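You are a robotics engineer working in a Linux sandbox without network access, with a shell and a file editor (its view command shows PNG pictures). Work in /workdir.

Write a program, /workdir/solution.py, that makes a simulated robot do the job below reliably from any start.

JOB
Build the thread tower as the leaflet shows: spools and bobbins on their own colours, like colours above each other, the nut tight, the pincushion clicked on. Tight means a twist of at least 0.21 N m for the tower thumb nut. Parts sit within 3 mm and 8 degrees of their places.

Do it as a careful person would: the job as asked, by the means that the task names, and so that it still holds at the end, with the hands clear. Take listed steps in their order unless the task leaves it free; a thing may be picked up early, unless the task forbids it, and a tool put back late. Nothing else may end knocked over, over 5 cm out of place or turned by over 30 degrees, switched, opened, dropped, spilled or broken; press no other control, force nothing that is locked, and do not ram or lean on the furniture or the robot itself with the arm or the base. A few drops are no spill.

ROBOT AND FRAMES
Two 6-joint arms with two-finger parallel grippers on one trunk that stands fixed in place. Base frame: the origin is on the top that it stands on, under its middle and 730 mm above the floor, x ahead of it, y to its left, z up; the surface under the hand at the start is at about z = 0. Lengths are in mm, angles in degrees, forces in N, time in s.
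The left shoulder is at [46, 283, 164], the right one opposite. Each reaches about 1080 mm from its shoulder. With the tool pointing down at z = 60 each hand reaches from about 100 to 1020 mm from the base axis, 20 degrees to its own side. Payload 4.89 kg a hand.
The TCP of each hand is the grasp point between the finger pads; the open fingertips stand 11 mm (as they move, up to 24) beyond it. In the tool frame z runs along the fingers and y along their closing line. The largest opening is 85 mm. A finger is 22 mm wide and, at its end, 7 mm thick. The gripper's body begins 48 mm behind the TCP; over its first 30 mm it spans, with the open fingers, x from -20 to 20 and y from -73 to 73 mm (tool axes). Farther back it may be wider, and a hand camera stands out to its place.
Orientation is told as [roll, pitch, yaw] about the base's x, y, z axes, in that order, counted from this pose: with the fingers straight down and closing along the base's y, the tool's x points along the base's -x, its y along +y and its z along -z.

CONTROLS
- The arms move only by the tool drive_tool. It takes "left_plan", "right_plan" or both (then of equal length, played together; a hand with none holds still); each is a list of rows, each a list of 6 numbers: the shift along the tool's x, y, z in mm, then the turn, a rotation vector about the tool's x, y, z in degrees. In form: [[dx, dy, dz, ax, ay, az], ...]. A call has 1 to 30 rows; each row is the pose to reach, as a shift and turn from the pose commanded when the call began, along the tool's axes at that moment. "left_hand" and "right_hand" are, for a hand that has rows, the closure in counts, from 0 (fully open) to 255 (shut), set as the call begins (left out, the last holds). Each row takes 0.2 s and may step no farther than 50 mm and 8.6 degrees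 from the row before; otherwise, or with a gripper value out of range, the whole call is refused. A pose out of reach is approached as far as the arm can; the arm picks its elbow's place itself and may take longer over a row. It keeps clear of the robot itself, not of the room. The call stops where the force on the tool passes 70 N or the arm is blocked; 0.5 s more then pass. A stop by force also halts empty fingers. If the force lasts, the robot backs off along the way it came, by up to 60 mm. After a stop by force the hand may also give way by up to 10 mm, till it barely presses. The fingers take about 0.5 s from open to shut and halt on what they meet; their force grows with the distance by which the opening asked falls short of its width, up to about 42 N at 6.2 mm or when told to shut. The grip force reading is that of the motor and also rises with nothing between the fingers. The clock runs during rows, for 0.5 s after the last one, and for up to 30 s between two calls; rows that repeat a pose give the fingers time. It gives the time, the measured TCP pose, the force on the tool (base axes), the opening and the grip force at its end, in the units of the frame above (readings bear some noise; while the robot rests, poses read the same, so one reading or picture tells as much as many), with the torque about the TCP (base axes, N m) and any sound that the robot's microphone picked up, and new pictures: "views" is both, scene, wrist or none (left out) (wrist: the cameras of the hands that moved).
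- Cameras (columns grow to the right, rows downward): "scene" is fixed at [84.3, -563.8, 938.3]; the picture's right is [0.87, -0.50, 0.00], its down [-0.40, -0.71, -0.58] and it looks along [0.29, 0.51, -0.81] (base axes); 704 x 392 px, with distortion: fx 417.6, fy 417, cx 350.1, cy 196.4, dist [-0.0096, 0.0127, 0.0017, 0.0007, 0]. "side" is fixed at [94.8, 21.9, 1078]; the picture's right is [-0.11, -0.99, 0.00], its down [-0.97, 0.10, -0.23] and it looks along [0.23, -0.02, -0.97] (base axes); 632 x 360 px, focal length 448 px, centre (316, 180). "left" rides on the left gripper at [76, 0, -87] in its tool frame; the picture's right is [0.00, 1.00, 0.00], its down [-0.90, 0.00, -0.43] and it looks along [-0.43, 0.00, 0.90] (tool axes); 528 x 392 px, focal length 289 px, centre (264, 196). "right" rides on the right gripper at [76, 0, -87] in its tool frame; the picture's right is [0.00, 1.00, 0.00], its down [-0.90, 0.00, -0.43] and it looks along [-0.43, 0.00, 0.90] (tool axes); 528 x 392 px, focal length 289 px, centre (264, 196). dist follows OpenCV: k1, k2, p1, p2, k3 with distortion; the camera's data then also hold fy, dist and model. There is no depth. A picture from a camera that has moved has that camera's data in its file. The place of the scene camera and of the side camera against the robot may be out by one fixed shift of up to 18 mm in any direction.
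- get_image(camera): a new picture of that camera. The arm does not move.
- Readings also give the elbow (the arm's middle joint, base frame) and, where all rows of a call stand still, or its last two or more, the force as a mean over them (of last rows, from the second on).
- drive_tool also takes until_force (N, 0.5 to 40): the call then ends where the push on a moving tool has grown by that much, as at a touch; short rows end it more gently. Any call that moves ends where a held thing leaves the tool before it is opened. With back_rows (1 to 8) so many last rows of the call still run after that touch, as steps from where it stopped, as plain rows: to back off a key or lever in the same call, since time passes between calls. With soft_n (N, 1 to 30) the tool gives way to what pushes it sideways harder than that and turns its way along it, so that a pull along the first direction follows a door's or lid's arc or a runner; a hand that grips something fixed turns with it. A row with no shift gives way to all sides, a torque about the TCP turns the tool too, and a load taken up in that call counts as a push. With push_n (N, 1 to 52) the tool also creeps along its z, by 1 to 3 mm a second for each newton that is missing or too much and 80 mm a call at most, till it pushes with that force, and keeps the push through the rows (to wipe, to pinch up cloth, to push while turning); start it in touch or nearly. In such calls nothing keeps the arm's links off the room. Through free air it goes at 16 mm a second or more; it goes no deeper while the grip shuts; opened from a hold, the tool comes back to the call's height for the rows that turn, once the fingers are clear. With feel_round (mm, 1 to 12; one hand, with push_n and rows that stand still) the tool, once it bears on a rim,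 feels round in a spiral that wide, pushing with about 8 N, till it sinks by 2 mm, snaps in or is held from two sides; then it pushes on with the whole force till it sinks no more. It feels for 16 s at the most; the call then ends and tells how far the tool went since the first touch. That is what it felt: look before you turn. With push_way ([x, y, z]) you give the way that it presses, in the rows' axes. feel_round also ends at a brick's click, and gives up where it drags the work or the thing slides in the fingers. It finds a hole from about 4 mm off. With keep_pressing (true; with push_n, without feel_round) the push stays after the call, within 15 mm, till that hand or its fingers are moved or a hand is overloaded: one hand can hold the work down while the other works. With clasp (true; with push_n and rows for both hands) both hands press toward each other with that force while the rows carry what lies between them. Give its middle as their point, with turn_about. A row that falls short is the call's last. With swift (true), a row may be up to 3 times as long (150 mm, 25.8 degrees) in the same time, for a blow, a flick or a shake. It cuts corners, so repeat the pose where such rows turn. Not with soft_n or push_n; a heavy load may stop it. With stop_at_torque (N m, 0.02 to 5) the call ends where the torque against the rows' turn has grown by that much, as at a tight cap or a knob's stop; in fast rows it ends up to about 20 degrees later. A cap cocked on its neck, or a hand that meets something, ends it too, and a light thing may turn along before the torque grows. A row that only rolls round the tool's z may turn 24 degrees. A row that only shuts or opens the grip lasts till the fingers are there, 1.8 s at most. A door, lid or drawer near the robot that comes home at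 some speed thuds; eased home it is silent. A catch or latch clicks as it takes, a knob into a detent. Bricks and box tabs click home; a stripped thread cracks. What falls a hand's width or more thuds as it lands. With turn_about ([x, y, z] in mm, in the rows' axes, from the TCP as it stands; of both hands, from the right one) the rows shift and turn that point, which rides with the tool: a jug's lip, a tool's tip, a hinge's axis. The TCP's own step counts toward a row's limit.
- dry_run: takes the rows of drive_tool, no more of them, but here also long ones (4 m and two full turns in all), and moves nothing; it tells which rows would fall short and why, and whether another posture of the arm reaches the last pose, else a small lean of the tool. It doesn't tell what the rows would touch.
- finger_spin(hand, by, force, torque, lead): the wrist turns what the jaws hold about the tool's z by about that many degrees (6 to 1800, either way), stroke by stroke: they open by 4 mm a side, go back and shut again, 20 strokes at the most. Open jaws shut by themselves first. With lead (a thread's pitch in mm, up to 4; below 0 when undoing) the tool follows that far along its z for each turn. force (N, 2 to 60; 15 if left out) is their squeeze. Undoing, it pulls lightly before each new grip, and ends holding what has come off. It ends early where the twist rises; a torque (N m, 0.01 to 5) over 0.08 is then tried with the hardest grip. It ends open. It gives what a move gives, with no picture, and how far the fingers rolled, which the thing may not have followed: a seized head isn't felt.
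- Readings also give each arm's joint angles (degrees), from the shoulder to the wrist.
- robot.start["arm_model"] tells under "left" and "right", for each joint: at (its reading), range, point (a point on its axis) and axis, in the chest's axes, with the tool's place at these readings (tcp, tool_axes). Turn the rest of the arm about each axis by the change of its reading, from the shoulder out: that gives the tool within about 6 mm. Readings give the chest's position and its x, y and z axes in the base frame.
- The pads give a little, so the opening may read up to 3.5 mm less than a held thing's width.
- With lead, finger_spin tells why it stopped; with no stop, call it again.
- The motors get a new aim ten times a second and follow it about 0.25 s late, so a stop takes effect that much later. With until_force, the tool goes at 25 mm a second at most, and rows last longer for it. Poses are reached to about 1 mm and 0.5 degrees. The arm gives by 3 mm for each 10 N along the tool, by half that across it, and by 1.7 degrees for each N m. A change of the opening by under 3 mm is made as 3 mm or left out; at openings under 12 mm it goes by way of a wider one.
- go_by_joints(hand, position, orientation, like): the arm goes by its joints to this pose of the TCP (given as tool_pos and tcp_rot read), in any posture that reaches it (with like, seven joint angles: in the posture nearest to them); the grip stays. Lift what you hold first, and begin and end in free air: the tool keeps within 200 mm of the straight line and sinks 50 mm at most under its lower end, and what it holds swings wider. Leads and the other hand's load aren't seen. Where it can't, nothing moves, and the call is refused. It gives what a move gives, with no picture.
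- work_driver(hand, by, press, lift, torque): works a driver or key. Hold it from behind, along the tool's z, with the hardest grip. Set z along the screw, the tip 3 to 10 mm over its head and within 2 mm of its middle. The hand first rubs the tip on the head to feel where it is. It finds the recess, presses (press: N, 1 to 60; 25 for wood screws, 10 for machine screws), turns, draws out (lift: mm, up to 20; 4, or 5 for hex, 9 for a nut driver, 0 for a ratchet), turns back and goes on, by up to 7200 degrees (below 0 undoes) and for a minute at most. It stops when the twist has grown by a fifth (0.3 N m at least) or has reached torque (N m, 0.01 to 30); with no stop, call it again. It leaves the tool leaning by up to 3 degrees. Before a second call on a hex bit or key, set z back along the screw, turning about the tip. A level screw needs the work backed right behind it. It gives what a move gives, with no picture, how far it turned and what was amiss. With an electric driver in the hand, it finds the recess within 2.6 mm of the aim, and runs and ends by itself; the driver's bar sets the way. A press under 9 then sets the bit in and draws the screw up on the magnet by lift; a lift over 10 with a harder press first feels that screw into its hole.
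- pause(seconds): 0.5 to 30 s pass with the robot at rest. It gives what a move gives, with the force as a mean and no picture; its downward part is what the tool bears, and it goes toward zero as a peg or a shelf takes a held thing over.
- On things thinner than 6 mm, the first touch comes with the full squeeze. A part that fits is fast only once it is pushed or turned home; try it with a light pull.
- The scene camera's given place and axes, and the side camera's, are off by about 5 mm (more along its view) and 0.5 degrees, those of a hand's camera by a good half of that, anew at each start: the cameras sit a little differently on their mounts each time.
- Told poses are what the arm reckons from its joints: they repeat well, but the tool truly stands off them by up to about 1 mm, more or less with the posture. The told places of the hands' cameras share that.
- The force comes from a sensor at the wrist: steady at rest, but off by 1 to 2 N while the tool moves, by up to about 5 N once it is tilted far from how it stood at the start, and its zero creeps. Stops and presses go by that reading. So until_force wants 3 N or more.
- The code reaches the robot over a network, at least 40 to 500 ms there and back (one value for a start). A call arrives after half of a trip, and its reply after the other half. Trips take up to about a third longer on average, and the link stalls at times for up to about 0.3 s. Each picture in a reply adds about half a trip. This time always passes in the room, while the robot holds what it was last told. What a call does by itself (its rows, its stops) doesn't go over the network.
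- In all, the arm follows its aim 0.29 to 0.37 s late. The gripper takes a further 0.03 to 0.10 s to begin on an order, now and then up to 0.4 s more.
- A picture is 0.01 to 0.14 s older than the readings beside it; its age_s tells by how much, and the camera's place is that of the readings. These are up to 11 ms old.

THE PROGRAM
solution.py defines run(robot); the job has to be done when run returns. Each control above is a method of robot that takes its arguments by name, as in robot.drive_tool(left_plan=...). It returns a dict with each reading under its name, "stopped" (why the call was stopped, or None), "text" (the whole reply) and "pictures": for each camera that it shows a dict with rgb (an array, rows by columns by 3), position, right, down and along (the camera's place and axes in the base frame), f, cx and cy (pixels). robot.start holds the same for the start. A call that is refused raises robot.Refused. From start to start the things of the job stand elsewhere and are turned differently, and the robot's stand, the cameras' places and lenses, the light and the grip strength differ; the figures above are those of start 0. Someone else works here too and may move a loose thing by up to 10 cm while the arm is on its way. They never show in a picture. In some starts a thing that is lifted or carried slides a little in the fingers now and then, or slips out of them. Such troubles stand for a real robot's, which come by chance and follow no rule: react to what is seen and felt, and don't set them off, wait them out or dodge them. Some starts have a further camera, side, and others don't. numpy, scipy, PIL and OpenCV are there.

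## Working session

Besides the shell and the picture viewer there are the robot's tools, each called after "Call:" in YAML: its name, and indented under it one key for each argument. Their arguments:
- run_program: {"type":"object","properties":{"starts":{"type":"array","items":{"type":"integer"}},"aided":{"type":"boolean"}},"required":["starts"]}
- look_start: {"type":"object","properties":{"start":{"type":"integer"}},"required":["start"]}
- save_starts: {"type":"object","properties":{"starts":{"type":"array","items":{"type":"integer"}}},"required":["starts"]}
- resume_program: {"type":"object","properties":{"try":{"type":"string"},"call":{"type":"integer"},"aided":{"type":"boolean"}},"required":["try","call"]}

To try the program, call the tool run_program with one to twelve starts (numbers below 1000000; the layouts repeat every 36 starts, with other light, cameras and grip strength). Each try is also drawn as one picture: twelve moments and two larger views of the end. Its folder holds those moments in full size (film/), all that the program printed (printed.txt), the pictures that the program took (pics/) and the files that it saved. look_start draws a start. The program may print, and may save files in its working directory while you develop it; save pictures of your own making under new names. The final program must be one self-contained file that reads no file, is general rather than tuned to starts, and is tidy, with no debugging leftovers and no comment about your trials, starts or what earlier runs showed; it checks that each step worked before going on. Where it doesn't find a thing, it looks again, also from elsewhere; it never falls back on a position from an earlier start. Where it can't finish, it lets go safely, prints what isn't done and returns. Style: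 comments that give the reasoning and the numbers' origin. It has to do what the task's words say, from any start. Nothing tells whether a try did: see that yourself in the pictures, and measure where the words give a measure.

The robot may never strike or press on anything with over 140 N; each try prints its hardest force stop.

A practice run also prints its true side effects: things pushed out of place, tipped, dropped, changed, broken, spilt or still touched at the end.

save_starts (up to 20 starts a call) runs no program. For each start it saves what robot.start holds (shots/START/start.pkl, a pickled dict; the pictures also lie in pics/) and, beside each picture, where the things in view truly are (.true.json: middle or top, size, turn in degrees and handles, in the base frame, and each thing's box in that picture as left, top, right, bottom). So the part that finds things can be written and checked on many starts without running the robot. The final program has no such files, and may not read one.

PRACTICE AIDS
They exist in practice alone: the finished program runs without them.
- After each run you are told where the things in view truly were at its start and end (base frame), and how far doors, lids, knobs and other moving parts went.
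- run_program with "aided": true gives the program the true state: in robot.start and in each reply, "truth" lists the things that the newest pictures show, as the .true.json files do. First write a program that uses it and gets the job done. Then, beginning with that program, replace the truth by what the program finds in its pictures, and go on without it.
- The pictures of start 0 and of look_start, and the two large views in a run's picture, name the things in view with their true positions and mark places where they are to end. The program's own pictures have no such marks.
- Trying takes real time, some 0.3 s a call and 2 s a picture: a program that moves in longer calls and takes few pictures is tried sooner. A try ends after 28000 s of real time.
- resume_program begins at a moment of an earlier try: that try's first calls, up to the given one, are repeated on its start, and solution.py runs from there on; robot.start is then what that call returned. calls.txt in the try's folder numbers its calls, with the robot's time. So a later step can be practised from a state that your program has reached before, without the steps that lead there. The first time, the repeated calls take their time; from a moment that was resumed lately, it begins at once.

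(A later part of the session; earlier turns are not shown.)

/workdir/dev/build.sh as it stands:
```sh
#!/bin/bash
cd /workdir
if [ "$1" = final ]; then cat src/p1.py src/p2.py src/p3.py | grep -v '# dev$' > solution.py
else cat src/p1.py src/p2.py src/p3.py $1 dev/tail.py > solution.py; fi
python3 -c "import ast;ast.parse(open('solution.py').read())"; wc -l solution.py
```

```bash
cd /workdir && cat src/p2.py
```

```text
# ----------------------------------------------------------------- the arms
# The pose of a hand is [x, y, z, yaw, lean] of its grip point.  It leans about the line along
# which the jaws close, so the pads always stand upright; at a positive lean the camera rises.

GRIP_DEPTH = 12.0  # the grip point lies midway between the TCP and the shut fingertips
HAND_TO_TOOL = shifted(GRIP_DEPTH * UP) @ np.diag([-1.0, 1, -1, 1])
HAND_EYE = np.array([-76.0, 0, 87 + GRIP_DEPTH])
# Balls (x, y, z, radius) round the camera, the palm, the gripper's body and the wrist.
HAND_BALLS = np.array([(-80, 0, 109, 32)] + [(0, y, 80, 20) for y in (-44, -22, 0, 22, 44)]
                      + [(0, 0, z, 42) for z in (130, 165, 200)] + [(0, 0, 254, 55)], float)
OPENINGS, COUNTS = (0, 18.5, 31.2, 41.3, 52.3, 68.4, 85.2), (255, 200, 160, 130, 100, 50, 0)


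class Trouble(Exception):
    """A step went wrong in a way that a fresh look and a new try may mend."""


class GiveUp(Exception):
    """The job can't be finished."""


def hand_frame(pose):
    pose = np.asarray(pose, float)
    return frame(pose[..., :3], pose[..., 3], pose[..., 4])


def hand_pose(matrix):
    return np.r_[matrix[:3, 3], azimuth(matrix[:3, 1]) - 90, np.degrees(np.arctan2(-matrix[2, 0], matrix[2, 2]))]


def raised(pose, height):
    return pose + height * np.eye(5)[2]


def along(corners, step, turn=8):
    """Poses along a chain of straight legs, at most step mm and turn degrees apart, without the first."""
    legs = []
    for start, end in zip(corners, corners[1:]):
        count = int(np.ceil(max(norm((end - start)[:3]) / step, norm((end - start)[3:]) / turn)))
        legs.append(np.linspace(start, end, count + 1)[1:])
    return np.vstack(legs) if sum(map(len, legs)) else np.array(corners[-1:])


def placed_balls(poses, balls):
    centres = apply(hand_frame(poses), balls[:, :3])
    return np.dstack([centres, np.broadcast_to(balls[:, 3], centres.shape[:2])])


def gaps(balls, cylinders):
    """For each pose, ball and cylinder near by: the gap sideways, and the gap above the cylinder."""
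    x, y, z, size = np.moveaxis(balls[..., None].astype(np.float32), 2, 0)
    cylinders = np.array(cylinders, np.float32)
    reach = cylinders[:, 2:3] + 100
    near = ((cylinders[:, :2] > [x.min(), y.min()] - reach) & (cylinders[:, :2] < [x.max(), y.max()] + reach)).all(1)
    at_x, at_y, radius, _, top = cylinders[near].T
    return np.hypot(x - at_x, y - at_y) - size - radius, z - size - top


class Arm:
    def __init__(self, robot, side):
        self.robot, self.side = robot, side
        self.sign = 1 if side == "left" else -1
        self.shoulder = np.add(robot.start["arm_model"][side]["point"][0], robot.start["chest position"])
        self.mount = np.eye(4)     # how the camera sits, against how it is told to
        self.offset = np.zeros(3)  # from this arm's own reckoning to the frame shared by both
        self.held = None           # the part in the jaws, with its pose in the hand's frame
        self.heard = ""            # the sounds since this was last cleared
        self.read(robot.start)
        self.aim, self.readings = self.told_tool, 1

    def read(self, reply):
        turn = Rotation.from_euler("xyz", reply[self.side + "_tcp_rot"], degrees=True).as_rotvec(degrees=True)
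        self.told_tool = shifted(reply[self.side + "_tool_pos"], turn) @ np.diag([-1.0, 1, -1, 1])
        self.opening = reply[self.side + "_gripper_width"]
        self.heard += str(reply.get("heard", ""))
        return reply

    def hand_of(self, tool):
        return shifted(self.offset) @ tool @ inverse(HAND_TO_TOOL)

    @property
    def hand(self):
        """The frame of the hand as measured."""
        return self.hand_of(self.told_tool)

    @property
    def pose(self):
        """The pose of the hand as commanded."""
        return self.unwound(hand_pose(self.hand_of(self.aim)))

    @property
    def load(self):
        """The held part where it is now."""
        return Part(self.held.kind, self.hand @ self.held.pose, self.held.colour)

    # The lengths below are those of the robot's arm model: upper arm 425, forearm 392, wrist
    # links 133 and 100, wrist to TCP 242.  The upper arm and the wrist stand out to the inner side.

    def pan(self, poses):
        """The direction of the arm's plane, and the wrist as seen from the shoulder."""
        wrist = apply(hand_frame(poses), (242 + GRIP_DEPTH) * UP) - self.shoulder
        swing = np.degrees(np.arcsin(133.3 / np.maximum(norm(wrist[..., :2], axis=-1), 133.3)))
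        return azimuth(wrist) + self.sign * swing, wrist

    def unwound(self, poses):
        """The same poses with the yaw counted within the wrist's range, so that no move crosses its end."""
        poses, pan = np.array(poses, float), self.pan(poses)[0]
        poses[..., 3] = pan + wrapped(poses[..., 3] - pan)
        return poses

    def links(self, poses):
        """From the shoulder: the elbow, the forearm's end, and the arm's inner side."""
        pan, wrist = self.pan(poses)
        inward = heading(pan - 90 * self.sign)
        forward = np.cross(heading(pan + 90), hand_frame(poses)[:, :3, 2])
        end = wrist - 100 * forward / norm(forward, axis=1, keepdims=True) - 133.3 * inward
        span = norm(end, axis=1)
        slope = (np.arctan2(end[:, 2], (end * heading(pan)).sum(1))
                 + np.arccos(np.clip((425 ** 2 - 392 ** 2 + span ** 2) / (2 * 425 * span), -1, 1)))[:, None]
        return 425 * (np.cos(slope) * heading(pan) + np.sin(slope) * UP), end, inward

    def slack(self, poses):
        """How far (mm or degrees) each pose stays from the wrist's end, full stretch and the robot's own body."""
        elbow, end, inward = self.links(poses)
        pan, wrist = self.pan(poses)
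        span = norm(end, axis=1)
        margins = [span - 152, 790 - span, norm(wrist[:, :2], axis=1) - 190, 3 * (163 - np.abs(poses[:, 3] - pan))]
        balls = placed_balls(poses, np.vstack([HAND_BALLS, [(0, y, 25, 15) for y in (-20, 20)]]))
        trunk = -self.shoulder
        for start, way, radius in ((0 * UP, -164 * UP, 72), (0 * UP, 150 * inward, 72),
                                   (138 * inward, elbow, 72), (trunk, 1000 * UP, 35)):
            offset, way = balls[..., :3] - self.shoulder - start[..., None, :], way[..., None, :]
            share = np.clip((offset * way).sum(2) / (way * way).sum(-1), 0, 1)
            margins.append((norm(offset - share[..., None] * way, axis=2) - balls[..., 3] - radius).min(1))
        return np.min(margins, 0)

    def balls(self, poses, opening, held=None):
        """Balls that outline the fingers, the hand, the wrist and a held part, for each pose."""
        corners = finger_sections(opening)[:, :-1]
        points = np.concatenate([corners, (corners[:, :, :2] + corners[:, :, 2:]) / 2], 2).reshape(-1, 3)
        points = apply(HAND_TO_TOOL, points)
        if held:
            ring = held.kind.radius * heading(np.arange(0, 360, 20))
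            points = np.vstack([points, apply(held.pose, np.vstack([0.4 * ring, ring, ring + held.kind.height * UP]))])
        balls = placed_balls(poses, np.vstack([np.c_[points, np.zeros(len(points))], HAND_BALLS]))
        _, end, inward = self.links(poses)
        housings = self.shoulder + np.stack([end, end + 133.3 * inward], 1)
        return np.hstack([balls, np.dstack([housings, np.full(housings.shape[:2], 60)])])

    def crowding(self, poses, opening, cylinders, held=None):
        """A cost for each pose that grows as the hand nears things or the arm its limits; endless where it can't be."""
        slack = self.slack(poses)
        cost = np.full(len(poses), np.inf)
        if (slack > 0).any():
            gap = np.maximum(*gaps(self.balls(poses[slack > 0], opening, held), cylinders)).min(1)
            squeeze = np.clip(1 - gap / 14, 0, 1) ** 2
            cost[slack > 0] = np.where((gap < 0.5).any(1), np.inf, 10 * np.sqrt((squeeze ** 2).sum(1)) + squeeze.sum(1))
        return cost + np.clip(1 - slack / 25, 0, 1) ** 2

    def rows(self, poses):
        """The poses as rows of drive_tool.  A turn that passes 180 degrees counts on, instead of flipping."""
        tools = inverse(self.aim) @ shifted(-self.offset) @ hand_frame(poses) @ HAND_TO_TOOL
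        rows = np.c_[tools[:, :3, 3], Rotation.from_matrix(tools[:, :3, :3]).as_rotvec(degrees=True)]
        for before, turn in zip(rows[:, 3:], rows[1:, 3:]):
            if norm(turn - before) > 180:
                turn *= 1 - 360 / norm(turn)
        return rows.tolist()

    def objection(self, corners):
        """What the robot's own check has against a chain of poses; empty if nothing."""
        try:
            text = self.robot.dry_run(**{self.side + "_plan": self.rows(along(corners, 400, 40))})["text"]
        except self.robot.Refused as refusal:
            trace("dry refused", refusal)  # dev
            return f"refused: {refusal}"
        if "short" in text: trace("dry", corners[-1], text)  # dev
        return text if "short" in text else ""

    def route(self, way, cylinders, opening):
        """Corners of a clear route to a way's first pose: up, across and down.  None if the arm can't go it all.

        Close to its own base the arm has no room to turn the hand, so it may first have to swing out.
        """
        start, goal = self.pose, way[0]
        for distance, lift in ((0, 0), (290, 0), (340, 0), (0, 90), (340, 90), (400, 90)):
            stops = [start]
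            for pose in (start, goal):
                outward = pose[:2] - self.shoulder[:2]
                if norm(outward) < distance:
                    stops.append(self.unwound(np.r_[self.shoulder[:2] + outward * distance / norm(outward), pose[2:]]))
            corners = [start]
            for first, second in zip(stops, stops[1:] + [goal]):
                poses = along([first, second], 10)
                aside, above = gaps(self.balls(poses, opening, self.held), cylinders)
                level = np.max(np.where(aside < 12, poses[:, 2, None, None] - above, 0), initial=0) + 14 + lift
                corners += [raised(pose, max(0, level - pose[2])) for pose in (corners[-1], second)]
            corners.append(goal)
            if self.slack(along(corners, 20)).min() > min(0, *self.slack(np.array([start, goal]))) - 3:
                objection = self.objection(corners + list(way[1:]))
                if not objection:
                    return corners
                if "no clear posture" in objection:
                    break  # the way's end itself is out of reach
        return None

    def drive(self, poses, opening=None, **options):
        """One call of drive_tool through these poses."""
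        if opening is not None:
            options[self.side + "_hand"] = int(np.interp(opening, OPENINGS, COUNTS))
        rows = self.rows(poses)
        reply = self.read(self.robot.drive_tool(**{self.side + "_plan": rows}, **options))
        self.aim = self.aim @ shifted(rows[-1][:3], rows[-1][3:])
        # Rows count from the commanded pose, which is never told.  The tool lands up to
        # 0.6 mm beside it, so a running mean of the readings knows it better than the last one.
        miss = inverse(self.aim) @ self.told_tool
        self.readings = 1 if reply["stopped"] or "push_n" in options or norm(miss[:3, 3]) > 3 else self.readings + 1
        share = max(0.3, 1 / self.readings)
        turn = Rotation.from_matrix(miss[:3, :3]).as_rotvec(degrees=True)
        self.aim = self.aim @ shifted(share * miss[:3, 3], share * turn)
        trace("   drive", self.side[0], poses[-1], len(rows), "miss", miss[:3, 3], "F", reply[self.side + "_contact_force"], "w", self.opening, {k: v for k, v in options.items() if k != "push_way"}, extras(reply))  # dev
        if self.held and self.opening < 6:  # half the thinnest part
            lost, self.held = self.held, None
            raise Trouble(f"the {lost.name} slipped out of the fingers")
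        return reply

    def move(self, goal, step=30, **options):
        """Go straight to a pose.  Returns why the arm stopped short, if it did."""
        poses = along([self.pose, self.unwound(goal)], step)
        for piece in np.array_split(poses, int(np.ceil(len(poses) / 21))):  # under half a turn a call
            stopped = self.drive(piece, **options)["stopped"]
            if stopped:
                return stopped
        return None

    def follow(self, corners, opening):
        """Go along a route, coming to rest at each corner so that the lagging arm doesn't cut it.

        The jaws take the new opening on the way across, when they are clear of everything.
        """
        for index, corner in enumerate(corners):
            change = opening if index == 2 and opening and abs(opening - self.opening) > 1 else None
            if change or np.abs(corner - self.pose).max() > 0.5:
                stopped = self.move(corner, opening=change)
                if stopped or norm(self.hand[:3, 3] - corner[:3]) > 8:
                    raise Trouble(f"the {self.side} arm was held up: {stopped or 'out of reach'}")

    def begin_one(self, ways, cylinders, opening=None):
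        """Go to the start of the first way (a chain of poses) that the arm can go.  Returns its index, or None."""
        for index, way in enumerate(ways):
            corners = self.route(self.unwound(way), cylinders, max(self.opening, opening or 0))
            if corners:
                self.follow(corners, opening)
                return index
        return None

    def go(self, goal, cylinders, opening=None):
        if self.begin_one([[goal]], cylinders, opening) is None:
            raise Trouble(f"the {self.side} arm has no clear way")

    def jaws(self, opening):
        self.drive([self.pose], opening)

    def look(self):
        return View(self.drive([self.pose], views="wrist")["pictures"][self.side], self)

    def press(self, force, **options):
        """Bear straight down with this force."""
        reply = self.drive([self.pose] * 4, push_n=force, push_way=(-self.aim[2, :3]).tolist(), **options)
        if not reply["stopped"]:  # the commanded pose stays deeper than the tool: the arm gives 0.3 mm a newton
            self.aim = shifted(-0.3 * reply[self.side + "_contact_force"][2] * UP) @ self.aim

    def spin(self, **options):
        reply = self.read(self.robot.finger_spin(hand=self.side, **options))
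        self.aim, self.readings = self.told_tool, 1
        trace("   spin", self.pose, reply[self.side + "_ft_torque"], extras(reply))  # dev
        return reply
```

```bash
cd /workdir && sed -n 268,326p src/p1.py
```

```text
        points = np.c_[edges[0], np.ones(edges.shape[1])].T.astype(np.float32)
        tangents = edges[1].T.astype(np.float32)
        x, y, z = (to_camera[:, axis] @ points for axis in range(3))
        dx, dy, dz = (to_camera[:, axis, :3] @ tangents for axis in range(3))
        x, y = x / np.maximum(z, 1), y / np.maximum(z, 1)
        dx, dy = dx - x * dz, dy - y * dz
        cells = self.cells(x * self.focus + float(self.centre[0]), y * self.focus + float(self.centre[1]))
        field = self.field.take(cells)
        along = (field.real * (dy * dy - dx * dx) - field.imag * 2 * dx * dy) / (dx * dx + dy * dy + 1e-9)
        return along.mean(1), self.free.take(cells).mean(1)

    def nearest_edges(self, pixels, normals, reach):
        """Distance along each normal to the best edge within reach, and how clear that edge is (0 to 1)."""
        steps = np.arange(-reach - 0.75, reach + 0.76, 0.25)
        profile = 0
        for aside in (-0.8, 0, 0.8):
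            spots = (pixels + aside * normals[:, ::-1] * [-1, 1])[:, None] + steps[:, None] * normals[:, None]
            profile = profile + cv2.remap(self.rgb, spots.astype(np.float32), None, cv2.INTER_CUBIC,
                                          borderMode=cv2.BORDER_REPLICATE) / 3
        slope, steps = norm(profile[:, 4:] - profile[:, :-4], axis=2), steps[3:-3]
        before, middle, after = slope[:, :-2], slope[:, 1:-1], slope[:, 2:]
        merit = np.sqrt(middle) * (middle >= before) * (middle > after) * np.exp(-0.5 * (steps / reach) ** 2)
        best = np.arange(len(pixels)), merit.argmax(1)
        bend = np.minimum(before[best] - 2 * middle[best] + after[best], -1e-6)
        found = merit[best] > 0
        distance = np.where(found, steps[best[1]] + 0.125 * (before[best] - after[best]) / bend, 0)
        return distance, np.clip(1.5 * self.across(pixels + distance[:, None] * normals, normals), 0, 1) * found

    def across(self, pixels, normals):
        """1 where a clear edge crosses the normal squarely, -1 where it runs along it."""
        return (self.field.take(self.cells(*pixels.T)) * (normals[:, 0] - 1j * normals[:, 1]) ** 2).real


def fit_outlines(views, outlines, to_cameras, spread, reach):
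    """Find the numbers for which the outlines lie on the pictures' edges.

    to_cameras(numbers) gives the part's pose in each camera; the numbers start at 0 and are
    expected within spread.  Returns them and the share of the outlines that found its edge.
    """
    numbers, spread = np.zeros(len(spread)), np.asarray(spread, float)
    used = [index for index, edges in enumerate(outlines) if edges.shape[1]]
    if not used:
        return numbers, 0.0
    ends = np.cumsum([outlines[index].shape[1] for index in used])[:-1]

    def project(values, ahead=0.0):
        poses = to_cameras(values)
        return np.vstack([views[index].pixels(apply(poses[index], outlines[index][0] + ahead * outlines[index][1]))
                          for index in used])

    for span in np.geomspace(reach, 1.5, 5):
        pixels = project(numbers)
        normals = (project(numbers, 0.001) - pixels)[:, ::-1] * [1, -1]
        normals /= norm(normals, axis=1, keepdims=True) + 1e-12
        distance, clarity = np.hstack([views[index].nearest_edges(*piece, span) for index, *piece
                                       in zip(used, np.split(pixels, ends), np.split(normals, ends))])
        slopes = np.stack([((project(numbers + 0.01 * unit) - pixels) * normals).sum(1) / 0.01
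                           for unit in np.eye(len(numbers))], 1)
        step = np.zeros(len(numbers))
```

```bash
cd /workdir && sed -n 1,340p src/p3.py
```

```text
# ------------------------------------------------------- what stands where

@dataclass(frozen=True)
class Step:
    """One picture of the leaflet: which parts go where."""
    kind: Kind
    host: Kind     # the part that gives the place
    height: float  # of the seat above the host's foot
    entry: float   # of the top of the peg or rod above the seat


STEPS = (Step(SPOOL, BASE, 22, 33), Step(LONG, BASE, 22, 164), Step(TIER, BASE, 86, 100),
         Step(BOBBIN, TIER, 8, 15), Step(SHORT, BASE, 112, 74), Step(TOP, BASE, 140, 46),
         Step(NUT, BASE, 166, 20), Step(THIMBLE, TOP, 6.5, 12), Step(CUSHION, BASE, 177, 9))


def carry(group, pose):
    """Move some parts together, so that the first one comes to this pose."""
    motion = pose @ inverse(group[0].pose)
    for part in group:
        part.pose = motion @ part.pose


def cheapest(costs, count):
    """The indices of so many of the lowest finite costs."""
    return np.argsort(costs)[:min(count, np.isfinite(costs).sum())]


class Bench:
    """What is known of the things on the table, and the looking that keeps it true."""

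    def __init__(self, robot):
        self.arms = [Arm(robot, side) for side in ("left", "right")]
        self.active = None   # the arm that may be near the tower
        self.tower = []      # the base and what is on it
        self.loose = []      # the parts that wait
        self.middle = 0.0    # y of the line between the two trays
        self.trays = {}      # the area of each arm's tray
        self.furniture = []  # cylinders for the trays' rims and what stands beside them
        self.felt = []       # cylinders where the fingers have met something unseen
        self.searches = 0

    @property
    def base(self):
        return self.tower[0]

    @property
    def parts(self):
        return self.tower + self.loose

    def built(self, kind):
        return [part for part in self.tower if part.kind is kind]

    def lacking(self, kind):
        """How many parts of a kind are not accounted for."""
        return kind.count - sum(part.kind is kind for part in self.parts)

    def obstacles(self, but=None):
        table = [(400, 0, 2000, 0, 0)]
        return table + cylinders_of(self.parts, but) + self.furniture + self.felt

    def ground(self, places):
        """The height of what lies under each place: the table, a tray's floor, or the base."""
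        places, heights = places[..., :2], np.zeros(places.shape[:-1])
        for low, high in self.trays.values():
            heights[((places > low) & (places < high)).all(-1)] = LEVELS[1]
        heights[norm(places - self.base.place[:2], axis=-1) < BASE.radius] = BASE.body[0][1]
        return heights

    def other(self, arm):
        return self.arms[arm is self.arms[0]]

    def park(self, arm):
        """Out to its own side, where the hand is clear of the tower and its camera still sees it."""
        arm.go([400, 400 * arm.sign, 268, -100 * arm.sign, -15], self.obstacles(), OPENINGS[-1])

    def use(self, arm):
        """One arm works at a time, so the two never meet."""
        if self.active is not arm:
            self.park(self.other(arm))
        self.active = arm
        return arm

    def use_arm_for(self, place):
        return self.use(self.arms[0 if place[1] > self.middle else 1])

    def look_at(self, target, yaw, lean=0, distance=330):
        """A picture of the target from the pose nearest to the wanted one.  The right arm mirrors the yaw."""
        arm, obstacles = self.active, self.obstacles()
        turns, leans = (values.ravel() for values in np.meshgrid(np.arange(-180, 180, 15), np.arange(-20, 31, 10)))
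        poses = np.c_[np.zeros((len(turns), 3)), yaw * arm.sign + turns, leans]
        # 20 degrees off the fingers' direction lies the middle of what they leave free.
        poses[:, :3] = target - apply(hand_frame(poses), HAND_EYE - distance * frame(lean=-20)[:3, 2])
        poses, opening = arm.unwound(poses), None if arm.held else OPENINGS[-1]
        costs = arm.crowding(poses, opening or arm.opening, obstacles, arm.held)
        costs += np.hypot(turns, 2 * (leans - lean)) / 30
        arm.begin_one(poses[cheapest(costs, 20), None], obstacles, opening)
        return arm.look()

    def look_round(self, target, distance):
        """Pictures of a target from three sides, and from other ones than the last time."""
        self.searches += 1
        return [self.look_at(target, yaw + 30 * (self.searches % 3), 0, distance) for yaw in (30, -60, -150)]

    # ---- the first look round

    def find_base(self, arm):
        """Find the base, and use its discs as a target to calibrate this arm's camera on."""
        self.use(arm)
        ahead = np.array([(300, 0, 0), (260, 150, 0), (260, -150, 0), (450, 0, 0)])
        for guess in [part.place for part in self.tower] + list(ahead):
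            view = self.look_at(guess, -45, 0, 400)
            found = candidates(BASE, [view], square(guess, 180), levels=(0,))
            if not found or found[0].quality < 0.55:
                continue
            views = [view] + [self.look_at(found[0].place + 40 * UP, yaw, lean)
                              for yaw, lean in ((-115, 0), (-35, -20), (45, 20))]
            base = calibrate(arm, views, found[0])
            trace("base", arm.side, base.place, base.yaw, base.quality, arm.mount[:3, 3])  # dev
            if base.quality > 0.7 and measure(base, views[-1:]).quality > 0.7:
                turn_to_orange(base, views)
                return base
        raise GiveUp("the base is nowhere to be seen")

    def furnish(self, arm, corners):
        """Note a tray, its rim (10 wide, 14 high), and what stands beside it: the basket or the leaflet."""
        low, high = self.trays[arm] = corners.min(0), corners.max(0)
        outer = corners + 5 * np.sign(corners - corners.mean(0))
        self.furniture += [(x, y, 5, 0, 14) for start, end in zip(outer, np.roll(outer, 1, 0))
                           for x, y in np.linspace(start, end, 36, endpoint=False)]
        if arm.sign > 0:  # the basket, 90 high, begins 60 beside the left tray
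            self.furniture += [(x, high[1] + 130, 70, 0, 95) for x in np.linspace(low[0] + 50, high[0] - 50, 5)]
        else:             # the leaflet leans back from the right tray's far rim by 0.63 of its height
            self.furniture += [(high[0] + 45 + 0.63 * z, y, 25, 0, z + 15)
                               for z in range(0, 270, 30) for y in np.arange(low[1] - 40, high[1] + 50, 30)]

    def admit(self, part, views):
        """Count a measured part among the loose ones, if it is really there and one like it is lacking."""
        kind = part.kind
        if (not self.lacking(kind) or conviction(part, views, self.parts) < 0
                or crowds(kind, part.tilt, part.middle, self.parts)):
            return False
        if kind.count == len(COLOURS):
            misfits = np.abs(wrapped(tint(part, views, self.parts)[0] - HUES))
            misfits[[other.colour for other in self.parts if other.kind is kind]] = np.inf
            part.colour = misfits.argmin()
            if misfits.min() > 18:  # a colour cast shifts hues by up to 12; red and orange lie 21 apart
                trace("bad colour", part.kind.name, part.place, tint(part, views, self.parts))  # dev
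                return False
        if kind is TIER:
            turn_to_orange(part, views)
        self.loose.append(part)
        trace("admit", part.name, part.middle, "q %.2f shown %.2f tilt %.0f" % (part.quality, part.shown, part.tilt))  # dev
        return True

    def survey(self, arm, twist=0):
        """Look over an arm's tray and the table round it from four sides.  Big parts claim their places first."""
        self.use(arm)
        y = self.middle + 275 * arm.sign
        area = square(np.array([350, y]), np.array([250, 220]))
        views = [self.look_at((x, y, 0), yaw + twist, 0, distance)
                 for x, yaw, distance in ((350, 60, 360), (280, 0, 330), (440, 0, 330), (350, -70, 360))]
        corners = None if arm in self.trays else find_tray(views, area)
        if corners is not None:
            self.furnish(arm, corners)
        for kind in filter(self.lacking, LOOSE_KINDS):
            for part in candidates(kind, views, area, self.parts):
                self.admit(part, views)

    def get_bearings(self):
        left, right = self.arms
        self.tower = [self.find_base(right)]
        self.middle = self.base.place[1]
        self.survey(right)
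        base = self.find_base(left)
        # The arms' reckonings differ by a mm or two; more than that means that the base was moved.
        if norm(base.place - self.base.place) < 5:
            left.offset = self.base.place - base.place
        else:
            self.tower = [base]
        self.survey(left)
        for arm in self.arms:  # what isn't known can't be kept clear of
            if arm not in self.trays or any(map(self.lacking, LOOSE_KINDS)):
                self.survey(arm, 35)

    # ---- parts that have fallen or been moved

    def inspect(self, guess):
        """Look at a likely part from close by.  Admit it, as it stands, lies or leans, if it is really there."""
        kind, views = guess.kind, self.look_round(guess.middle, 230)
        area, others = square(guess.middle, 15), self.parts
        resting, leaning = (candidates(kind, views, area, others, [self.ground], tilts, 2)[:3]
                            for tilts in ((0, *kind.falls), (25, 50, 70, 110, 150)))
        free = [measure(part, views, others, spread=(3, 3, 3, 10, 10, 10)) for part in resting + leaning]
        free = [part for part in free if part.bottom > self.ground(part.middle) - 1.5]
        # A free fit always matches a little better, so a part at rest on the flat gets a head start.
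        part = max(resting + free, key=lambda part: part.quality + 0.12 * (part in resting), default=guess)
        trace("inspect", kind.name, guess.middle, "guess %.2f/%.0f" % (guess.quality, guess.tilt), ["%.2f/%.0f" % (p.quality, p.tilt) for p in resting[:3]], ["%.2f/%.0f" % (p.quality, p.tilt) for p in free], part.middle - guess.middle, "conv %.2f" % conviction(part, views, others), truth(part))  # dev
        if part.upright:
            part.pose = frame(part.place, part.yaw)
        return part is not guess and self.admit(part, views)

    def search_round(self, place):
        """Look at the ground round a place: forget the parts that have left, and find those that are lacking."""
        self.use_arm_for(place)
        views = self.look_round(np.r_[place[:2], 0], 340)
        for part in list(self.loose):
            seen = measure(part, views, self.parts)
            if seen.shown > 1.2 and (seen.quality < 0.5 * part.quality or norm(seen.middle - part.middle) > 3):
                trace("gone", part.name, seen.place - part.place, "q %.2f shown %.2f" % (seen.quality, seen.shown))  # dev
                self.loose.remove(part)
        for kind in filter(self.lacking, LOOSE_KINDS):
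            guesses = candidates(kind, views, square(place, 200), self.parts, [self.ground], (0, *kind.falls), 25)
            doubts, tried = [-conviction(guess, views, self.parts) for guess in guesses], []
            for doubt, guess in sorted(zip(doubts, guesses), key=lambda pair: pair[0]):
                fresh = all(norm(guess.middle - other.middle) > 15 for other in tried + self.parts)
                if self.lacking(kind) and len(tried) < 3 and doubt < 0.2 and fresh and not self.inspect(guess):
                    tried.append(guess)

    def waiting(self, kind):
        """The loose parts of a kind.  If none is known, search its own side of the table and then the other."""
        home = 1 if kind in (SPOOL, BOBBIN, LONG, SHORT) else -1
        places = [np.array([x, self.middle + sign * y]) for sign in (home, -home)
                  for x, y in ((330, 270), (170, 130), (480, 100), (540, 340), (300, 480))]
        while not any(part.kind is kind for part in self.loose):
            if not places:
                raise GiveUp(f"a {kind.name} is nowhere to be found")
            self.search_round(places.pop(0))
        return [part for part in self.loose if part.kind is kind]

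    def check_loose(self, view, target):
        """Measure the target afresh, and make sure that it and its neighbours are still in their places."""
        for part in sorted(self.loose, key=lambda part: part is not target):
            if norm((part.place - target.place)[:2]) > 130:
                continue
            seen = measure(part, [view], self.parts, reach=5.0)
            if part is target or seen.shown > 0.8 and seen.quality < 0.5: trace("hover", part.name, part is target, seen.place - part.place, round(wrapped(seen.yaw - part.yaw), 1), "q %.2f shown %.2f" % (seen.quality, seen.shown))  # dev
            if part is target and seen.quality > 0.5 * part.quality:
                part.pose = seen.pose
            elif part is target and seen.shown > 0.3 or seen.shown > 0.9 and seen.quality < 0.3 * part.quality:
                self.loose.remove(part)
                raise Trouble(f"the {part.name} has been moved")

    # ---- the tower

    def storey(self, host):
        """The base or a tier, and the parts on its pegs."""
        kinds = [step.kind for step in STEPS if step.host is host.kind and step.kind.count > 1]
        return [host] + [part for part in self.tower if part.kind in kinds]

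    def adjust(self, group, views, spread):
        """Move a group of the tower's parts to where the views show them.  Returns whether they do."""
        hiding = self.tower + ([self.active.load] if self.active.held else [])
        seen = measure(group[0], views, hiding, group[1:], spread=spread)
        trace("tower" if group is self.tower else "  storey " + seen.name, seen.place - group[0].place, round(wrapped(seen.yaw - group[0].yaw), 2), "q %.2f shown %.2f" % (seen.quality, seen.shown), truth(seen))  # dev
        if seen.quality < 0.5 or seen.shown < 0.05:
            return False
        seen.pose[2, 3] = group[0].place[2]
        carry(group, seen.pose)
        return True

    def sight_tower(self, views):
        """Bring the whole tower, and then each storey within its play on the rod, to where the views show it."""
        if not self.adjust(self.tower, views, (3, 3, 0.3, 0, 0, 2)):
            return False
        for host in self.tower:
            if host.kind.spots:
                self.adjust(self.storey(host), views, (0, 0, 0, 0, 0, 2))
        return True

    def sight_on_peg(self, part, entry):
        """A part of the tower as it is seen, at whatever height on its peg."""
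        others, spread = [other for other in self.tower if other is not part], (1, 1, 0, 0, 0, 4)
        seen = measure(part, [self.active.look()], others, spread=spread)
        # To the slanting camera, a part that sits 3 mm too high seems to stand 1.6 mm farther off.
        if seen.quality > 0.5 and norm(seen.place - part.place) < 1.5:
            return seen
        trace("doubt", part.name, seen.place - part.place, "q %.2f shown %.2f" % (seen.quality, seen.shown))  # dev
        views = self.look_round(part.middle, 250)
        self.sight_tower(views)
        tries = [measure(Part(part.kind, shifted(rise * UP) @ part.pose, part.colour), views, others, spread=spread)
                 for rise in np.arange(0, entry + 4, 4)]
        trace("rises", ["%.2f" % p.quality for p in tries[:5]])  # dev
        return max(tries, key=lambda seen: seen.quality * (seen.shown > 0.4) + 0.05 * (seen is tries[0]))

    def refind_tower(self):
        """The tower doesn't show where it was: find its uppermost ring of discs again."""
        mark = (self.built(TIER) or self.tower)[0]
        views = self.look_round(self.base.place + 70 * UP, 340)
        if self.sight_tower(views):
            return
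        found = candidates(mark.kind, views, square(mark.place, 150), levels=mark.place[2:])
        if not found or found[0].quality < 0.5:
            raise Trouble("the tower can't be made out")
        turn_to_orange(found[0], views)
        carry(self.tower, found[0].pose @ inverse(mark.pose) @ self.base.pose)
        self.sight_tower(views)


# ------------------------------------------------------------------ the job

NUT_SEAT = 158     # the nut slides to 166, where its thread takes; the rest is screwed
NUT_PITCH = 1.25   # M8
NUT_TWIST = 0.33   # N m: the 0.21 asked for, and half as much again for the sensor's error
JAW_ROOM = 13      # how much wider than a part the jaws open
FLOOR_GAP = 1.5    # what the fingertips keep off the ground; poses are good to 1 mm
LEANS = (0, 10, -10, 20, -20, 30, -30, 35, -35, 40, 45, 50)
LOW_LEANS = np.arange(-45.0, 76, 5)  # near the ground: from where the camera would touch it to where the wrist would
SYMMETRY = {TIER: 360, TOP: 180}     # the tiers have to be turned like the base; all else is round


@dataclass
class Grasp:
    cost: float
    take: np.ndarray  # the hand's pose as the jaws close
    width: float      # what they should then read
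    yaw: float        # how the hand is to stand when it sets the part
    lean: float


def corner_depth(lean):
    """How far the lowest corner of the 22 mm wide fingertips lies under the grip point."""
    return GRIP_DEPTH * np.cos(np.radians(lean)) + 11 * np.abs(np.sin(np.radians(lean)))


def grips(part, yaws, leans):
    """Hand poses that hold a part: a standing one at its grip height, a fallen one about its middle."""
    kind, (yaws, leans) = part.kind, np.broadcast_arrays(yaws, leans)
    if part.upright:
        point, heights = part.place, part.bottom + kind.tip + corner_depth(leans)
    else:  # if it is long enough, so far from its foot that the fingertips won't stand out under that
        point = apply(part.pose, np.clip(np.mean(kind.band), corner_depth(45) + FLOOR_GAP, kind.height) * UP)
        heights = np.maximum(point[2], part.bottom + FLOOR_GAP + corner_depth(leans))
    return np.c_[np.tile(point[:2], (len(yaws), 1)), heights, yaws, leans]


def above(pose, part):
    """The pose raised so that the fingertips clear the part by 30 mm and the camera sees all of it."""
```

```bash
cd /workdir && sed -n 340,700p src/p3.py
```

```text
    """The pose raised so that the fingertips clear the part by 30 mm and the camera sees all of it."""
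    return np.r_[pose[:2], part.top + 32 + corner_depth(pose[4]), pose[3:]]


class Job(Bench):
    """The handling of the parts, in the leaflet's order."""

    tight = False

    # ---- taking

    def approach(self, part, grasps):
        """Bring the open jaws over a part for the best grasp that the arm can reach.  Returns that grasp, or None."""
        for grasp in sorted(grasps, key=lambda grasp: grasp.cost)[:100]:
            way = [above(grasp.take, part), grasp.take]
            if self.active.begin_one([way], self.obstacles(), grasp.width + JAW_ROOM) is not None:
                trace("grasp", part.name, round(grasp.cost, 2), grasp.take, grasp.width, grasp.yaw, grasp.lean, "tilt %.0f" % part.tilt)  # dev
                return grasp
        return None

    def take(self, part, grasp):
        """From above a part: look at it once more, go down, and close the jaws on it."""
        arm, planned_at = self.active, part.middle
        self.check_loose(arm.look(), part)
        take = grasp.take + np.r_[part.middle - planned_at, 0, 0]
        if norm(part.middle - planned_at) > 1.5:
            arm.move(above(take, part))
        blocked = arm.move(take, step=5, until_force=8) and arm.pose[2] > take[2] + 3
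        if blocked:
            tips = apply(arm.hand @ HAND_TO_TOOL, finger_sections(arm.opening)[:, 0].mean(1))
            self.felt += [(x, y, 2, 0, z) for x, y, z in tips]
        else:
            arm.jaws(0)
        self.loose.remove(part)
        if blocked or abs(arm.opening - grasp.width) > 4:
            arm.jaws(grasp.width + JAW_ROOM)
            arm.move(above(take, part), step=15)
            raise Trouble(f"the jaws didn't get hold of the {part.name}")
        arm.held = Part(part.kind, inverse(arm.hand) @ part.pose, part.colour)
        arm.held.pose[1, 3] -= arm.held.middle[1]  # closing, the jaws have drawn it to their middle

    def check_hold(self, view):
        """See how the part sits in the fingers.  It may have slid between the pads, and turned about them."""
        arm = self.active
        load, axes = arm.load, frame(arm.hand[:3, 3], arm.pose[3])
        slides = np.mgrid[-10:11, :1, -10:11].reshape(3, -1).T
        poses = np.vstack([axes @ frame(slides, 0, lean) @ inverse(axes) @ load.pose for lean in range(-15, 16, 3)])
        likeliest = poses[score([view.agreement(poses, visible_outline([load], view, ())[0])]).argmax()]
        slid = measure(Part(load.kind, likeliest), [view], axes=axes, spread=(2, 1, 2, 0, 3, 1))
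        stayed = measure(load, [view], axes=axes, spread=(1, 1, 0, 0, 0, 1))
        for p in (stayed, slid): trace("hold", load.name, axes[:3, :3].T @ (p.middle - load.middle), Rotation.from_matrix(p.pose[:3, :3] @ load.pose[:3, :3].T).as_rotvec(degrees=True) @ axes[:3, :3], "q %.2f shown %.2f" % (p.quality, p.shown), truth(load, arm.pose[3]))  # dev
        seen = slid if slid.quality > stayed.quality + 0.2 else stayed  # more freedom alone gains less than that
        if seen.quality > 0.5:
            arm.held.pose = inverse(arm.hand) @ seen.pose

    def let_go(self):
        """Open the jaws and draw them up, clear of the part.  Returns the part as it was left."""
        arm = self.active
        part, arm.held = arm.load, None
        arm.drive([hand_pose(arm.hand)], arm.opening + JAW_ROOM)  # where it is, not where it was pressing to
        arm.move(above(arm.pose, part), step=15)
        return part

    # ---- standing a fallen or hemmed-in part on a free spot

    def free_spots(self, part):
        """The places on the arm's tray with most room for a part; near its own base the arm is cramped."""
        low, high = self.trays.get(self.active) or square(part.middle, 40)
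        spots = grid((low + 20, high - 40), 20, LEVELS[1]).reshape(-1, 3)
        things = np.array(self.obstacles(but=part)[1:])
        room = (norm(spots[:, None, :2] - things[:, :2], axis=2) - things[:, 2]).min(1) - part.kind.radius
        cramped = np.maximum(320 - norm((spots - self.active.shoulder)[:, :2], axis=1), 0)
        return spots[cheapest(np.where(room > 8, 0.15 * cramped - np.minimum(room, 40), np.inf), 12)]

    def rests(self, part, spots, lean):
        """Hand poses of one lean with the fingertips just over the spots, and their costs."""
        height = FLOOR_GAP + corner_depth(lean)
        poses = [(x, y, z + height, yaw, lean) for x, y, z in spots for yaw in range(0, 360, 15)]
        poses = self.active.unwound(np.reshape(poses, (-1, 5)))
        return poses, self.active.crowding(poses, part.kind.width + JAW_ROOM, self.obstacles(but=part))

    def grasps_aside(self, part):
        """Ways to take a part as it lies and to set it down again, if possible more upright.

        The jaws close across the way that it is tilted, so a change of the hand's lean rights it.  One
        on its head needs two such goes.  One that lies along a rim can only be taken away by its ends.
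        """
        arm, kind, axis, spots = self.active, part.kind, part.pose[:3, 2], self.free_spots(part)
        resting_costs = [self.rests(part, spots, lean)[1].min(initial=1e6) for lean in LOW_LEANS]
        band = apply(part.pose, np.outer(np.arange(*kind.band) + 0.5, UP))
        leans, shifts, lifts = (values.ravel() for values in
                                np.meshgrid(LOW_LEANS, (0, 4, -4, 8, -8), (0, 3.5, 7), indexing="ij"))
        grasps = []
        for yaw in azimuth(axis) + np.arange(0, 360, 15 if abs(part.tilt - 90) > 82 else 90):
            slant = np.degrees(np.arctan2(axis @ heading(yaw), axis[2]))
            askew = np.degrees(np.arcsin(min(abs(axis @ heading(yaw + 90)), 1)))
            if 10 < askew < 80:
                continue
            width, turns = kind.width if askew < 10 else kind.height, [0]
            if askew < 10 and not part.upright:
                turns += [-slant] if part.tilt < 115 else [wrapped(side - slant) for side in (85, -85)]
            takes = grips(part, yaw, leans)
            takes[:, :3] += np.outer(shifts, heading(yaw)) + np.outer(lifts, UP)
            takes = arm.unwound(takes)
            across, _, deep = apply(inverse(hand_frame(takes)), band).T
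            pinched = ((np.abs(across) < 10) & (deep > 1 - GRIP_DEPTH)).sum(0)  # mm of it between the pads
            costs = (arm.crowding(takes, width + JAW_ROOM, self.obstacles(but=part)) + np.hypot(shifts, lifts) / 2
                     + np.abs(leans) / 30 + np.where(pinched < 3, np.inf, np.maximum(8 - pinched, 0)))
            for turn in turns:
                totals = costs + np.interp(leans + turn, LOW_LEANS, resting_costs, np.inf, np.inf) + 30 * (turn == 0)
                for lean in LOW_LEANS:
                    best = np.where(leans == lean, totals, np.inf).argmin()
                    if leans[best] == lean and totals[best] < 1000:
                        grasps.append(Grasp(totals[best], takes[best], width, yaw, lean + turn))
        return grasps

    def put_down(self, wanted_lean):
        """Set the held part on a free spot, with the hand at the wanted lean or else as it is."""
        arm = self.active
        spots = self.free_spots(arm.load)
        for lean in (wanted_lean, arm.pose[4]):
            poses, costs = self.rests(arm.held, spots, lean)
            hanging = Part(arm.held.kind, frame(lean=lean) @ arm.held.pose)
            poses[:, 2] = np.maximum(poses[:, 2], LEVELS[1] - hanging.bottom)
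            poses = poses[cheapest(costs + np.abs(poses[:, 3] - arm.pose[3]) / 300, 40)]
            index = arm.begin_one([[raised(pose, 15), pose] for pose in poses], self.obstacles())
            if index is not None:
                trace("put down", poses[index], "tilt %.0f" % hanging.tilt)  # dev
                arm.move(poses[index], step=3, until_force=5)
                return self.let_go()
        raise GiveUp(f"there is no room to put the {arm.held.name} down")

    def set_aside(self, part):
        """Move a part to a free spot and see how it stands there.  Returns whether there was a way to."""
        self.use_arm_for(part.place)
        grasp = self.approach(part, self.grasps_aside(part))
        if grasp:
            self.take(part, grasp)
            if not self.inspect(self.put_down(grasp.lean)):
                raise Trouble(f"the {part.name} hasn't stayed where it was put")
        return bool(grasp)

    # ---- setting a part on the tower

    def seat(self, step, peg):
        """The frame in which a part is to end: on the rod, or on the host's peg of this index."""
        host = self.built(step.host)[0]
        return host.pose @ frame(step.height * UP) if peg is None else frame(host.spot(peg, step.height))

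    def peg_for(self, step, part):
        """The peg of the part's colour; for a thimble, the nearest free one."""
        if step.kind is not THIMBLE:
            return part.colour
        places = [self.seat(step, peg)[:3, 3] for peg in range(2)]
        free = [peg for peg in range(2) if all(norm(places[peg] - other.place) > 20 for other in self.built(THIMBLE))]
        return min(free, key=lambda peg: norm(places[peg] - part.place))

    def grasps_for_seat(self, part, seat):
        """Ways to take a standing part and to set it on its seat with the same lean."""
        arm, kind, yaws = self.active, part.kind, np.arange(0.0, 360, 5)
        obstacles, opening, grasps = self.obstacles(but=part), kind.width + JAW_ROOM, []
        seated = Part(kind, seat)
        for lean in LEANS:
            takes = arm.unwound(grips(part, yaws, lean))
            sets = arm.unwound(grips(seated, yaws + seated.yaw - part.yaw, lean))
            costs = (arm.crowding(takes, opening, obstacles)[:, None] + arm.crowding(sets, opening, obstacles)
                     + np.abs(takes[:, 3, None] - sets[:, 3]) / 300 + np.abs(takes[:, 3, None] - arm.pose[3]) / 600
                     + abs(lean) / 15)
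            if kind.count > 1:  # the rod should not stand between the camera and the part
                costs += 5 * (np.abs(wrapped(sets[:, 3] - azimuth(seated.place - self.base.place))) < 30)
            costs[(yaws - yaws[:, None]) % SYMMETRY.get(kind, 5) != 0] = np.inf
            grasps += [Grasp(row.min(), take, kind.width, sets[row.argmin(), 3], lean)
                       for take, row in zip(takes, costs) if np.isfinite(row.min())]
        return grasps

    def setting_pose(self, seat, yaw):
        """The hand's pose that puts the held part on the seat, with about this yaw."""
        arm = self.active
        period = SYMMETRY.get(arm.held.kind, 0.1)
        turn = period * np.round((yaw - hand_pose(seat @ inverse(arm.held.pose))[3]) / period)
        return arm.unwound(hand_pose(seat @ frame(yaw=turn) @ inverse(arm.held.pose)))

    def line_up(self, step, peg, yaw):
        """Carry the part over its peg, and see both in one picture.  Returns the pose that seats it."""
        arm = self.active
        for refound in (False, True):
            arm.go(raised(self.setting_pose(self.seat(step, peg), yaw), step.entry + 14), self.obstacles())
            views = [arm.look()]
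            self.check_hold(views[0])
            if step.kind is TIER:  # it hides the tower from its own hand
                views.append(self.other(arm).look())
            if self.sight_tower(views) or refound:
                break
            self.refind_tower()
        goal = self.setting_pose(self.seat(step, peg), yaw)
        arm.move(raised(goal, step.entry + 6))
        return goal

    def thread(self, goal):
        """Lower the part over its peg until it bears on its seat.

        Where it rubs, a light push takes it on.  Only where that fails does it stand on a rim and
        have to feel for the hole: feeling round on the peg would drag the tower about.
        """
        arm, failures = self.active, 0
        while failures < 3:
            arm.move(raised(arm.pose, goal[2] - 3 - arm.pose[2]), step=4, until_force=4)
            stuck = arm.hand[2, 3] - goal[2]
            trace("thread", stuck)  # dev
            for options in ({}, {"feel_round": 4}):
                if arm.hand[2, 3] - goal[2] > max(stuck - 3, 5 if options else 2):
                    arm.press(8, **options)
                    trace("felt" if options else "pushed", hand_pose(arm.hand)[:3] - goal[:3])  # dev
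            if arm.hand[2, 3] - goal[2] < 5:
                return
            failures += arm.hand[2, 3] - goal[2] > stuck - 3
        raise Trouble(f"the {arm.held.name} doesn't go on")

    def true_up(self, seat):
        """A tier may have turned in the fingers on its way down the rod: turn it back in line with the base."""
        arm = self.active
        seen = measure(arm.load, [arm.look()], spread=(1, 1, 1, 0, 0, 4), reach=8.0)
        error = wrapped(azimuth(seat[:3, 0]) - seen.yaw, SYMMETRY[seen.kind])
        trace("true up", round(error, 1), round(wrapped(seen.yaw - arm.load.yaw), 1), "q %.2f" % seen.quality, truth(seen))  # dev
        if seen.quality > 0.5 and abs(error) > 1:
            arm.move(arm.pose + [0, 0, 0, error, 0])

    def click_on(self):
        """Press the pincushion down the stud, a little harder each time, until it is heard to snap home."""
        arm = self.active
        for force in (14, 20, 28, 36, 44, 52):
            if "snap" not in arm.heard:
                arm.press(force)
        arm.move(hand_pose(arm.hand))  # ease off
        if "snap" not in arm.heard:
            raise Trouble("the pincushion hasn't clicked on")

    def check_seat(self, part, entry):
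        """See that a part sits down on its seat and, if a tier, in line.  If not, it counts as loose again."""
        seen = self.sight_on_peg(part, entry)
        turn = abs(wrapped(seen.yaw - self.base.yaw, SYMMETRY.get(part.kind, 1)))
        trace("seat", part.name, seen.place - part.place, "q %.2f shown %.2f" % (seen.quality, seen.shown), "turn %.1f" % turn, truth(part))  # dev
        if seen.quality > 0.45 and seen.place[2] < part.place[2] + 2 and turn < 4:  # 3 mm and 8 degrees are allowed
            part.pose = frame(part.place, seen.yaw)
            return
        self.tower.remove(part)
        if seen.quality > 0.45:
            self.loose.append(seen)
        raise Trouble(f"the {part.name} doesn't sit in its place")

    def mount(self, step, part):
        """Set a standing part on the tower.  Returns whether there was a way to."""
        arm, peg = self.use_arm_for(part.place), self.peg_for(step, part)
        grasp = self.approach(part, self.grasps_for_seat(part, self.seat(step, peg)))
        if not grasp:
            return False
        self.take(part, grasp)
        goal = self.line_up(step, peg, grasp.yaw)
        arm.heard = ""
        self.thread(goal)
        if part.kind in SYMMETRY:
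            self.true_up(self.seat(step, peg))
        if part.kind is CUSHION:
            self.click_on()
        self.let_go()
        self.tower.append(Part(part.kind, self.seat(step, peg), part.colour))
        self.felt = []
        self.check_seat(self.tower[-1], step.entry)
        return True

    def advance(self, step):
        """Handle one part of a step, the standing and near ones first.  Returns whether the step is complete."""
        part = min(self.waiting(step.kind), key=lambda part: (not part.upright, abs(part.place[1] - self.middle)))
        if not (part.upright and self.mount(step, part)):
            # Failing the part itself, what lies next to it has to make room.
            near = [other for other in self.loose if norm(other.middle - part.middle) < other.kind.radius + 60]
            if not any(map(self.set_aside, sorted(near, key=lambda other: norm(other.middle - part.middle)))):
                raise GiveUp(f"there is no way to grip the {part.name}")
        return len(self.built(step.kind)) == step.kind.count

    def tighten(self):
        """Screw the nut down with the upright hand, until it takes the twist and is seen to sit on the tier."""
        nut, arm = self.built(NUT)[0], self.active
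        # The hand sinks up to 3 mm more than the nut, and must not reach the tier's hub.
        grip = raised(grips(nut, [0.0], 0)[0], 3)
        grip[3] = arm.pan(grip)[0] + 60
        arm.go(above(grip, nut), self.obstacles(), NUT.width + JAW_ROOM)
        if measure(nut, [arm.look()], self.tower).quality < 0.35:
            self.refind_tower()
            return False
        arm.move(grip, step=5, until_force=8)
        for _ in range(4):  # a call makes two and a half turns, and the nut needs six
            stopped = arm.spin(by=1800, lead=NUT_PITCH, torque=NUT_TWIST)["stopped"] or ""
            if stopped:
                break
        trace("nut", arm.hand[2, 3] - grip[2], stopped)  # dev
        nut.pose[2, 3] = NUT_SEAT
        arm.move(above(arm.pose, nut), step=15)
        seen = self.sight_on_peg(nut, 8)
        trace("seat", nut.name, seen.place - nut.place, "q %.2f shown %.2f" % (seen.quality, seen.shown))  # dev
        nut.pose[2, 3] = seen.place[2]
        self.tight = "torque asked for" in stopped and seen.place[2] < NUT_SEAT + 2
        return self.tight

    # ---- the whole

    def recover(self):
        """After trouble: get the hand free, and see what lies where."""
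        arm = self.active
        if arm.held:
            self.put_down(arm.pose[4])
        self.search_round(arm.pose[:2])

    def persist(self, tries, action, *arguments):
        """Repeat an action until it reports that it is done, and recover from the troubles on the way."""
        trouble = None
        for _ in range(tries):
            try:
                if trouble:
                    trouble = None
                    self.recover()
                if action(*arguments):
                    return
            except Trouble as caught:
                trouble = caught
                print(f"Trouble: {trouble}.")
                trace("TROUBLE", trouble)  # dev
        raise GiveUp(f"{tries} tries were not enough")

    def build(self):
        self.get_bearings()
        for step in STEPS:
            self.persist(8 + 4 * step.kind.count, self.advance, step)
            if step.kind is NUT:
                self.persist(4, self.tighten)

    def undone(self):
        left = [(step.kind.count - len(self.built(step.kind)), step.kind.name) for step in STEPS]
        return [f"{count} x {name} to set" for count, name in left if count] + ["the nut to tighten"] * (not self.tight)

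    def stand_clear(self):
        if self.active.held:
            self.put_down(self.active.pose[4])
        self.park(self.active)
        for arm in self.arms: arm.look()  # dev


def run(robot):
    job = Job(robot)
    for stage in (job.build, job.stand_clear):
        try:
            stage()
        except (Trouble, GiveUp, robot.Refused) as reason:
            print(f"Stopped: {reason}.")
    print(f"Not done: {', '.join(job.undone())}." if job.undone() else "The thread tower is built.")
```

```bash
cd /workdir && sed -i '/linear_sum_assignment/d' src/p1.py && dev/build.sh && cat dev/tr.sh && cat dev/ed.py && ls
```

```text
1618 solution.py
#!/bin/bash
# tr.sh run from to
awk -v a=$2 -v b=$3 '{n=substr($2,2)+0} n>=a&&n<=b' /workdir/runs/$1/trace.txt | sed 's/the force on the tool changed.*//; s/  */ /g; s/\[ /[/g; s/ \]/]/g; s/{} \[\]//; s/stopped in row/stop/' | cut -c1-${4:-210}

def sub(path,old,new):
    path='/workdir/src/'+path+'.py'; s=open(path).read(); assert s.count(old)==1,(path,old,s.count(old)); open(path,'w').write(s.replace(old,new))
def between(path,a,b,new):
    path='/workdir/src/'+path+'.py'; s=open(path).read(); assert s.count(a)==1,(a,s.count(a)); i=s.index(a); j=s.index(b,i+1) if b else len(s); open(path,'w').write(s[:i]+new+s[j:])
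dev
pics
runs
shots
solution.py
src
start0
tmp
```

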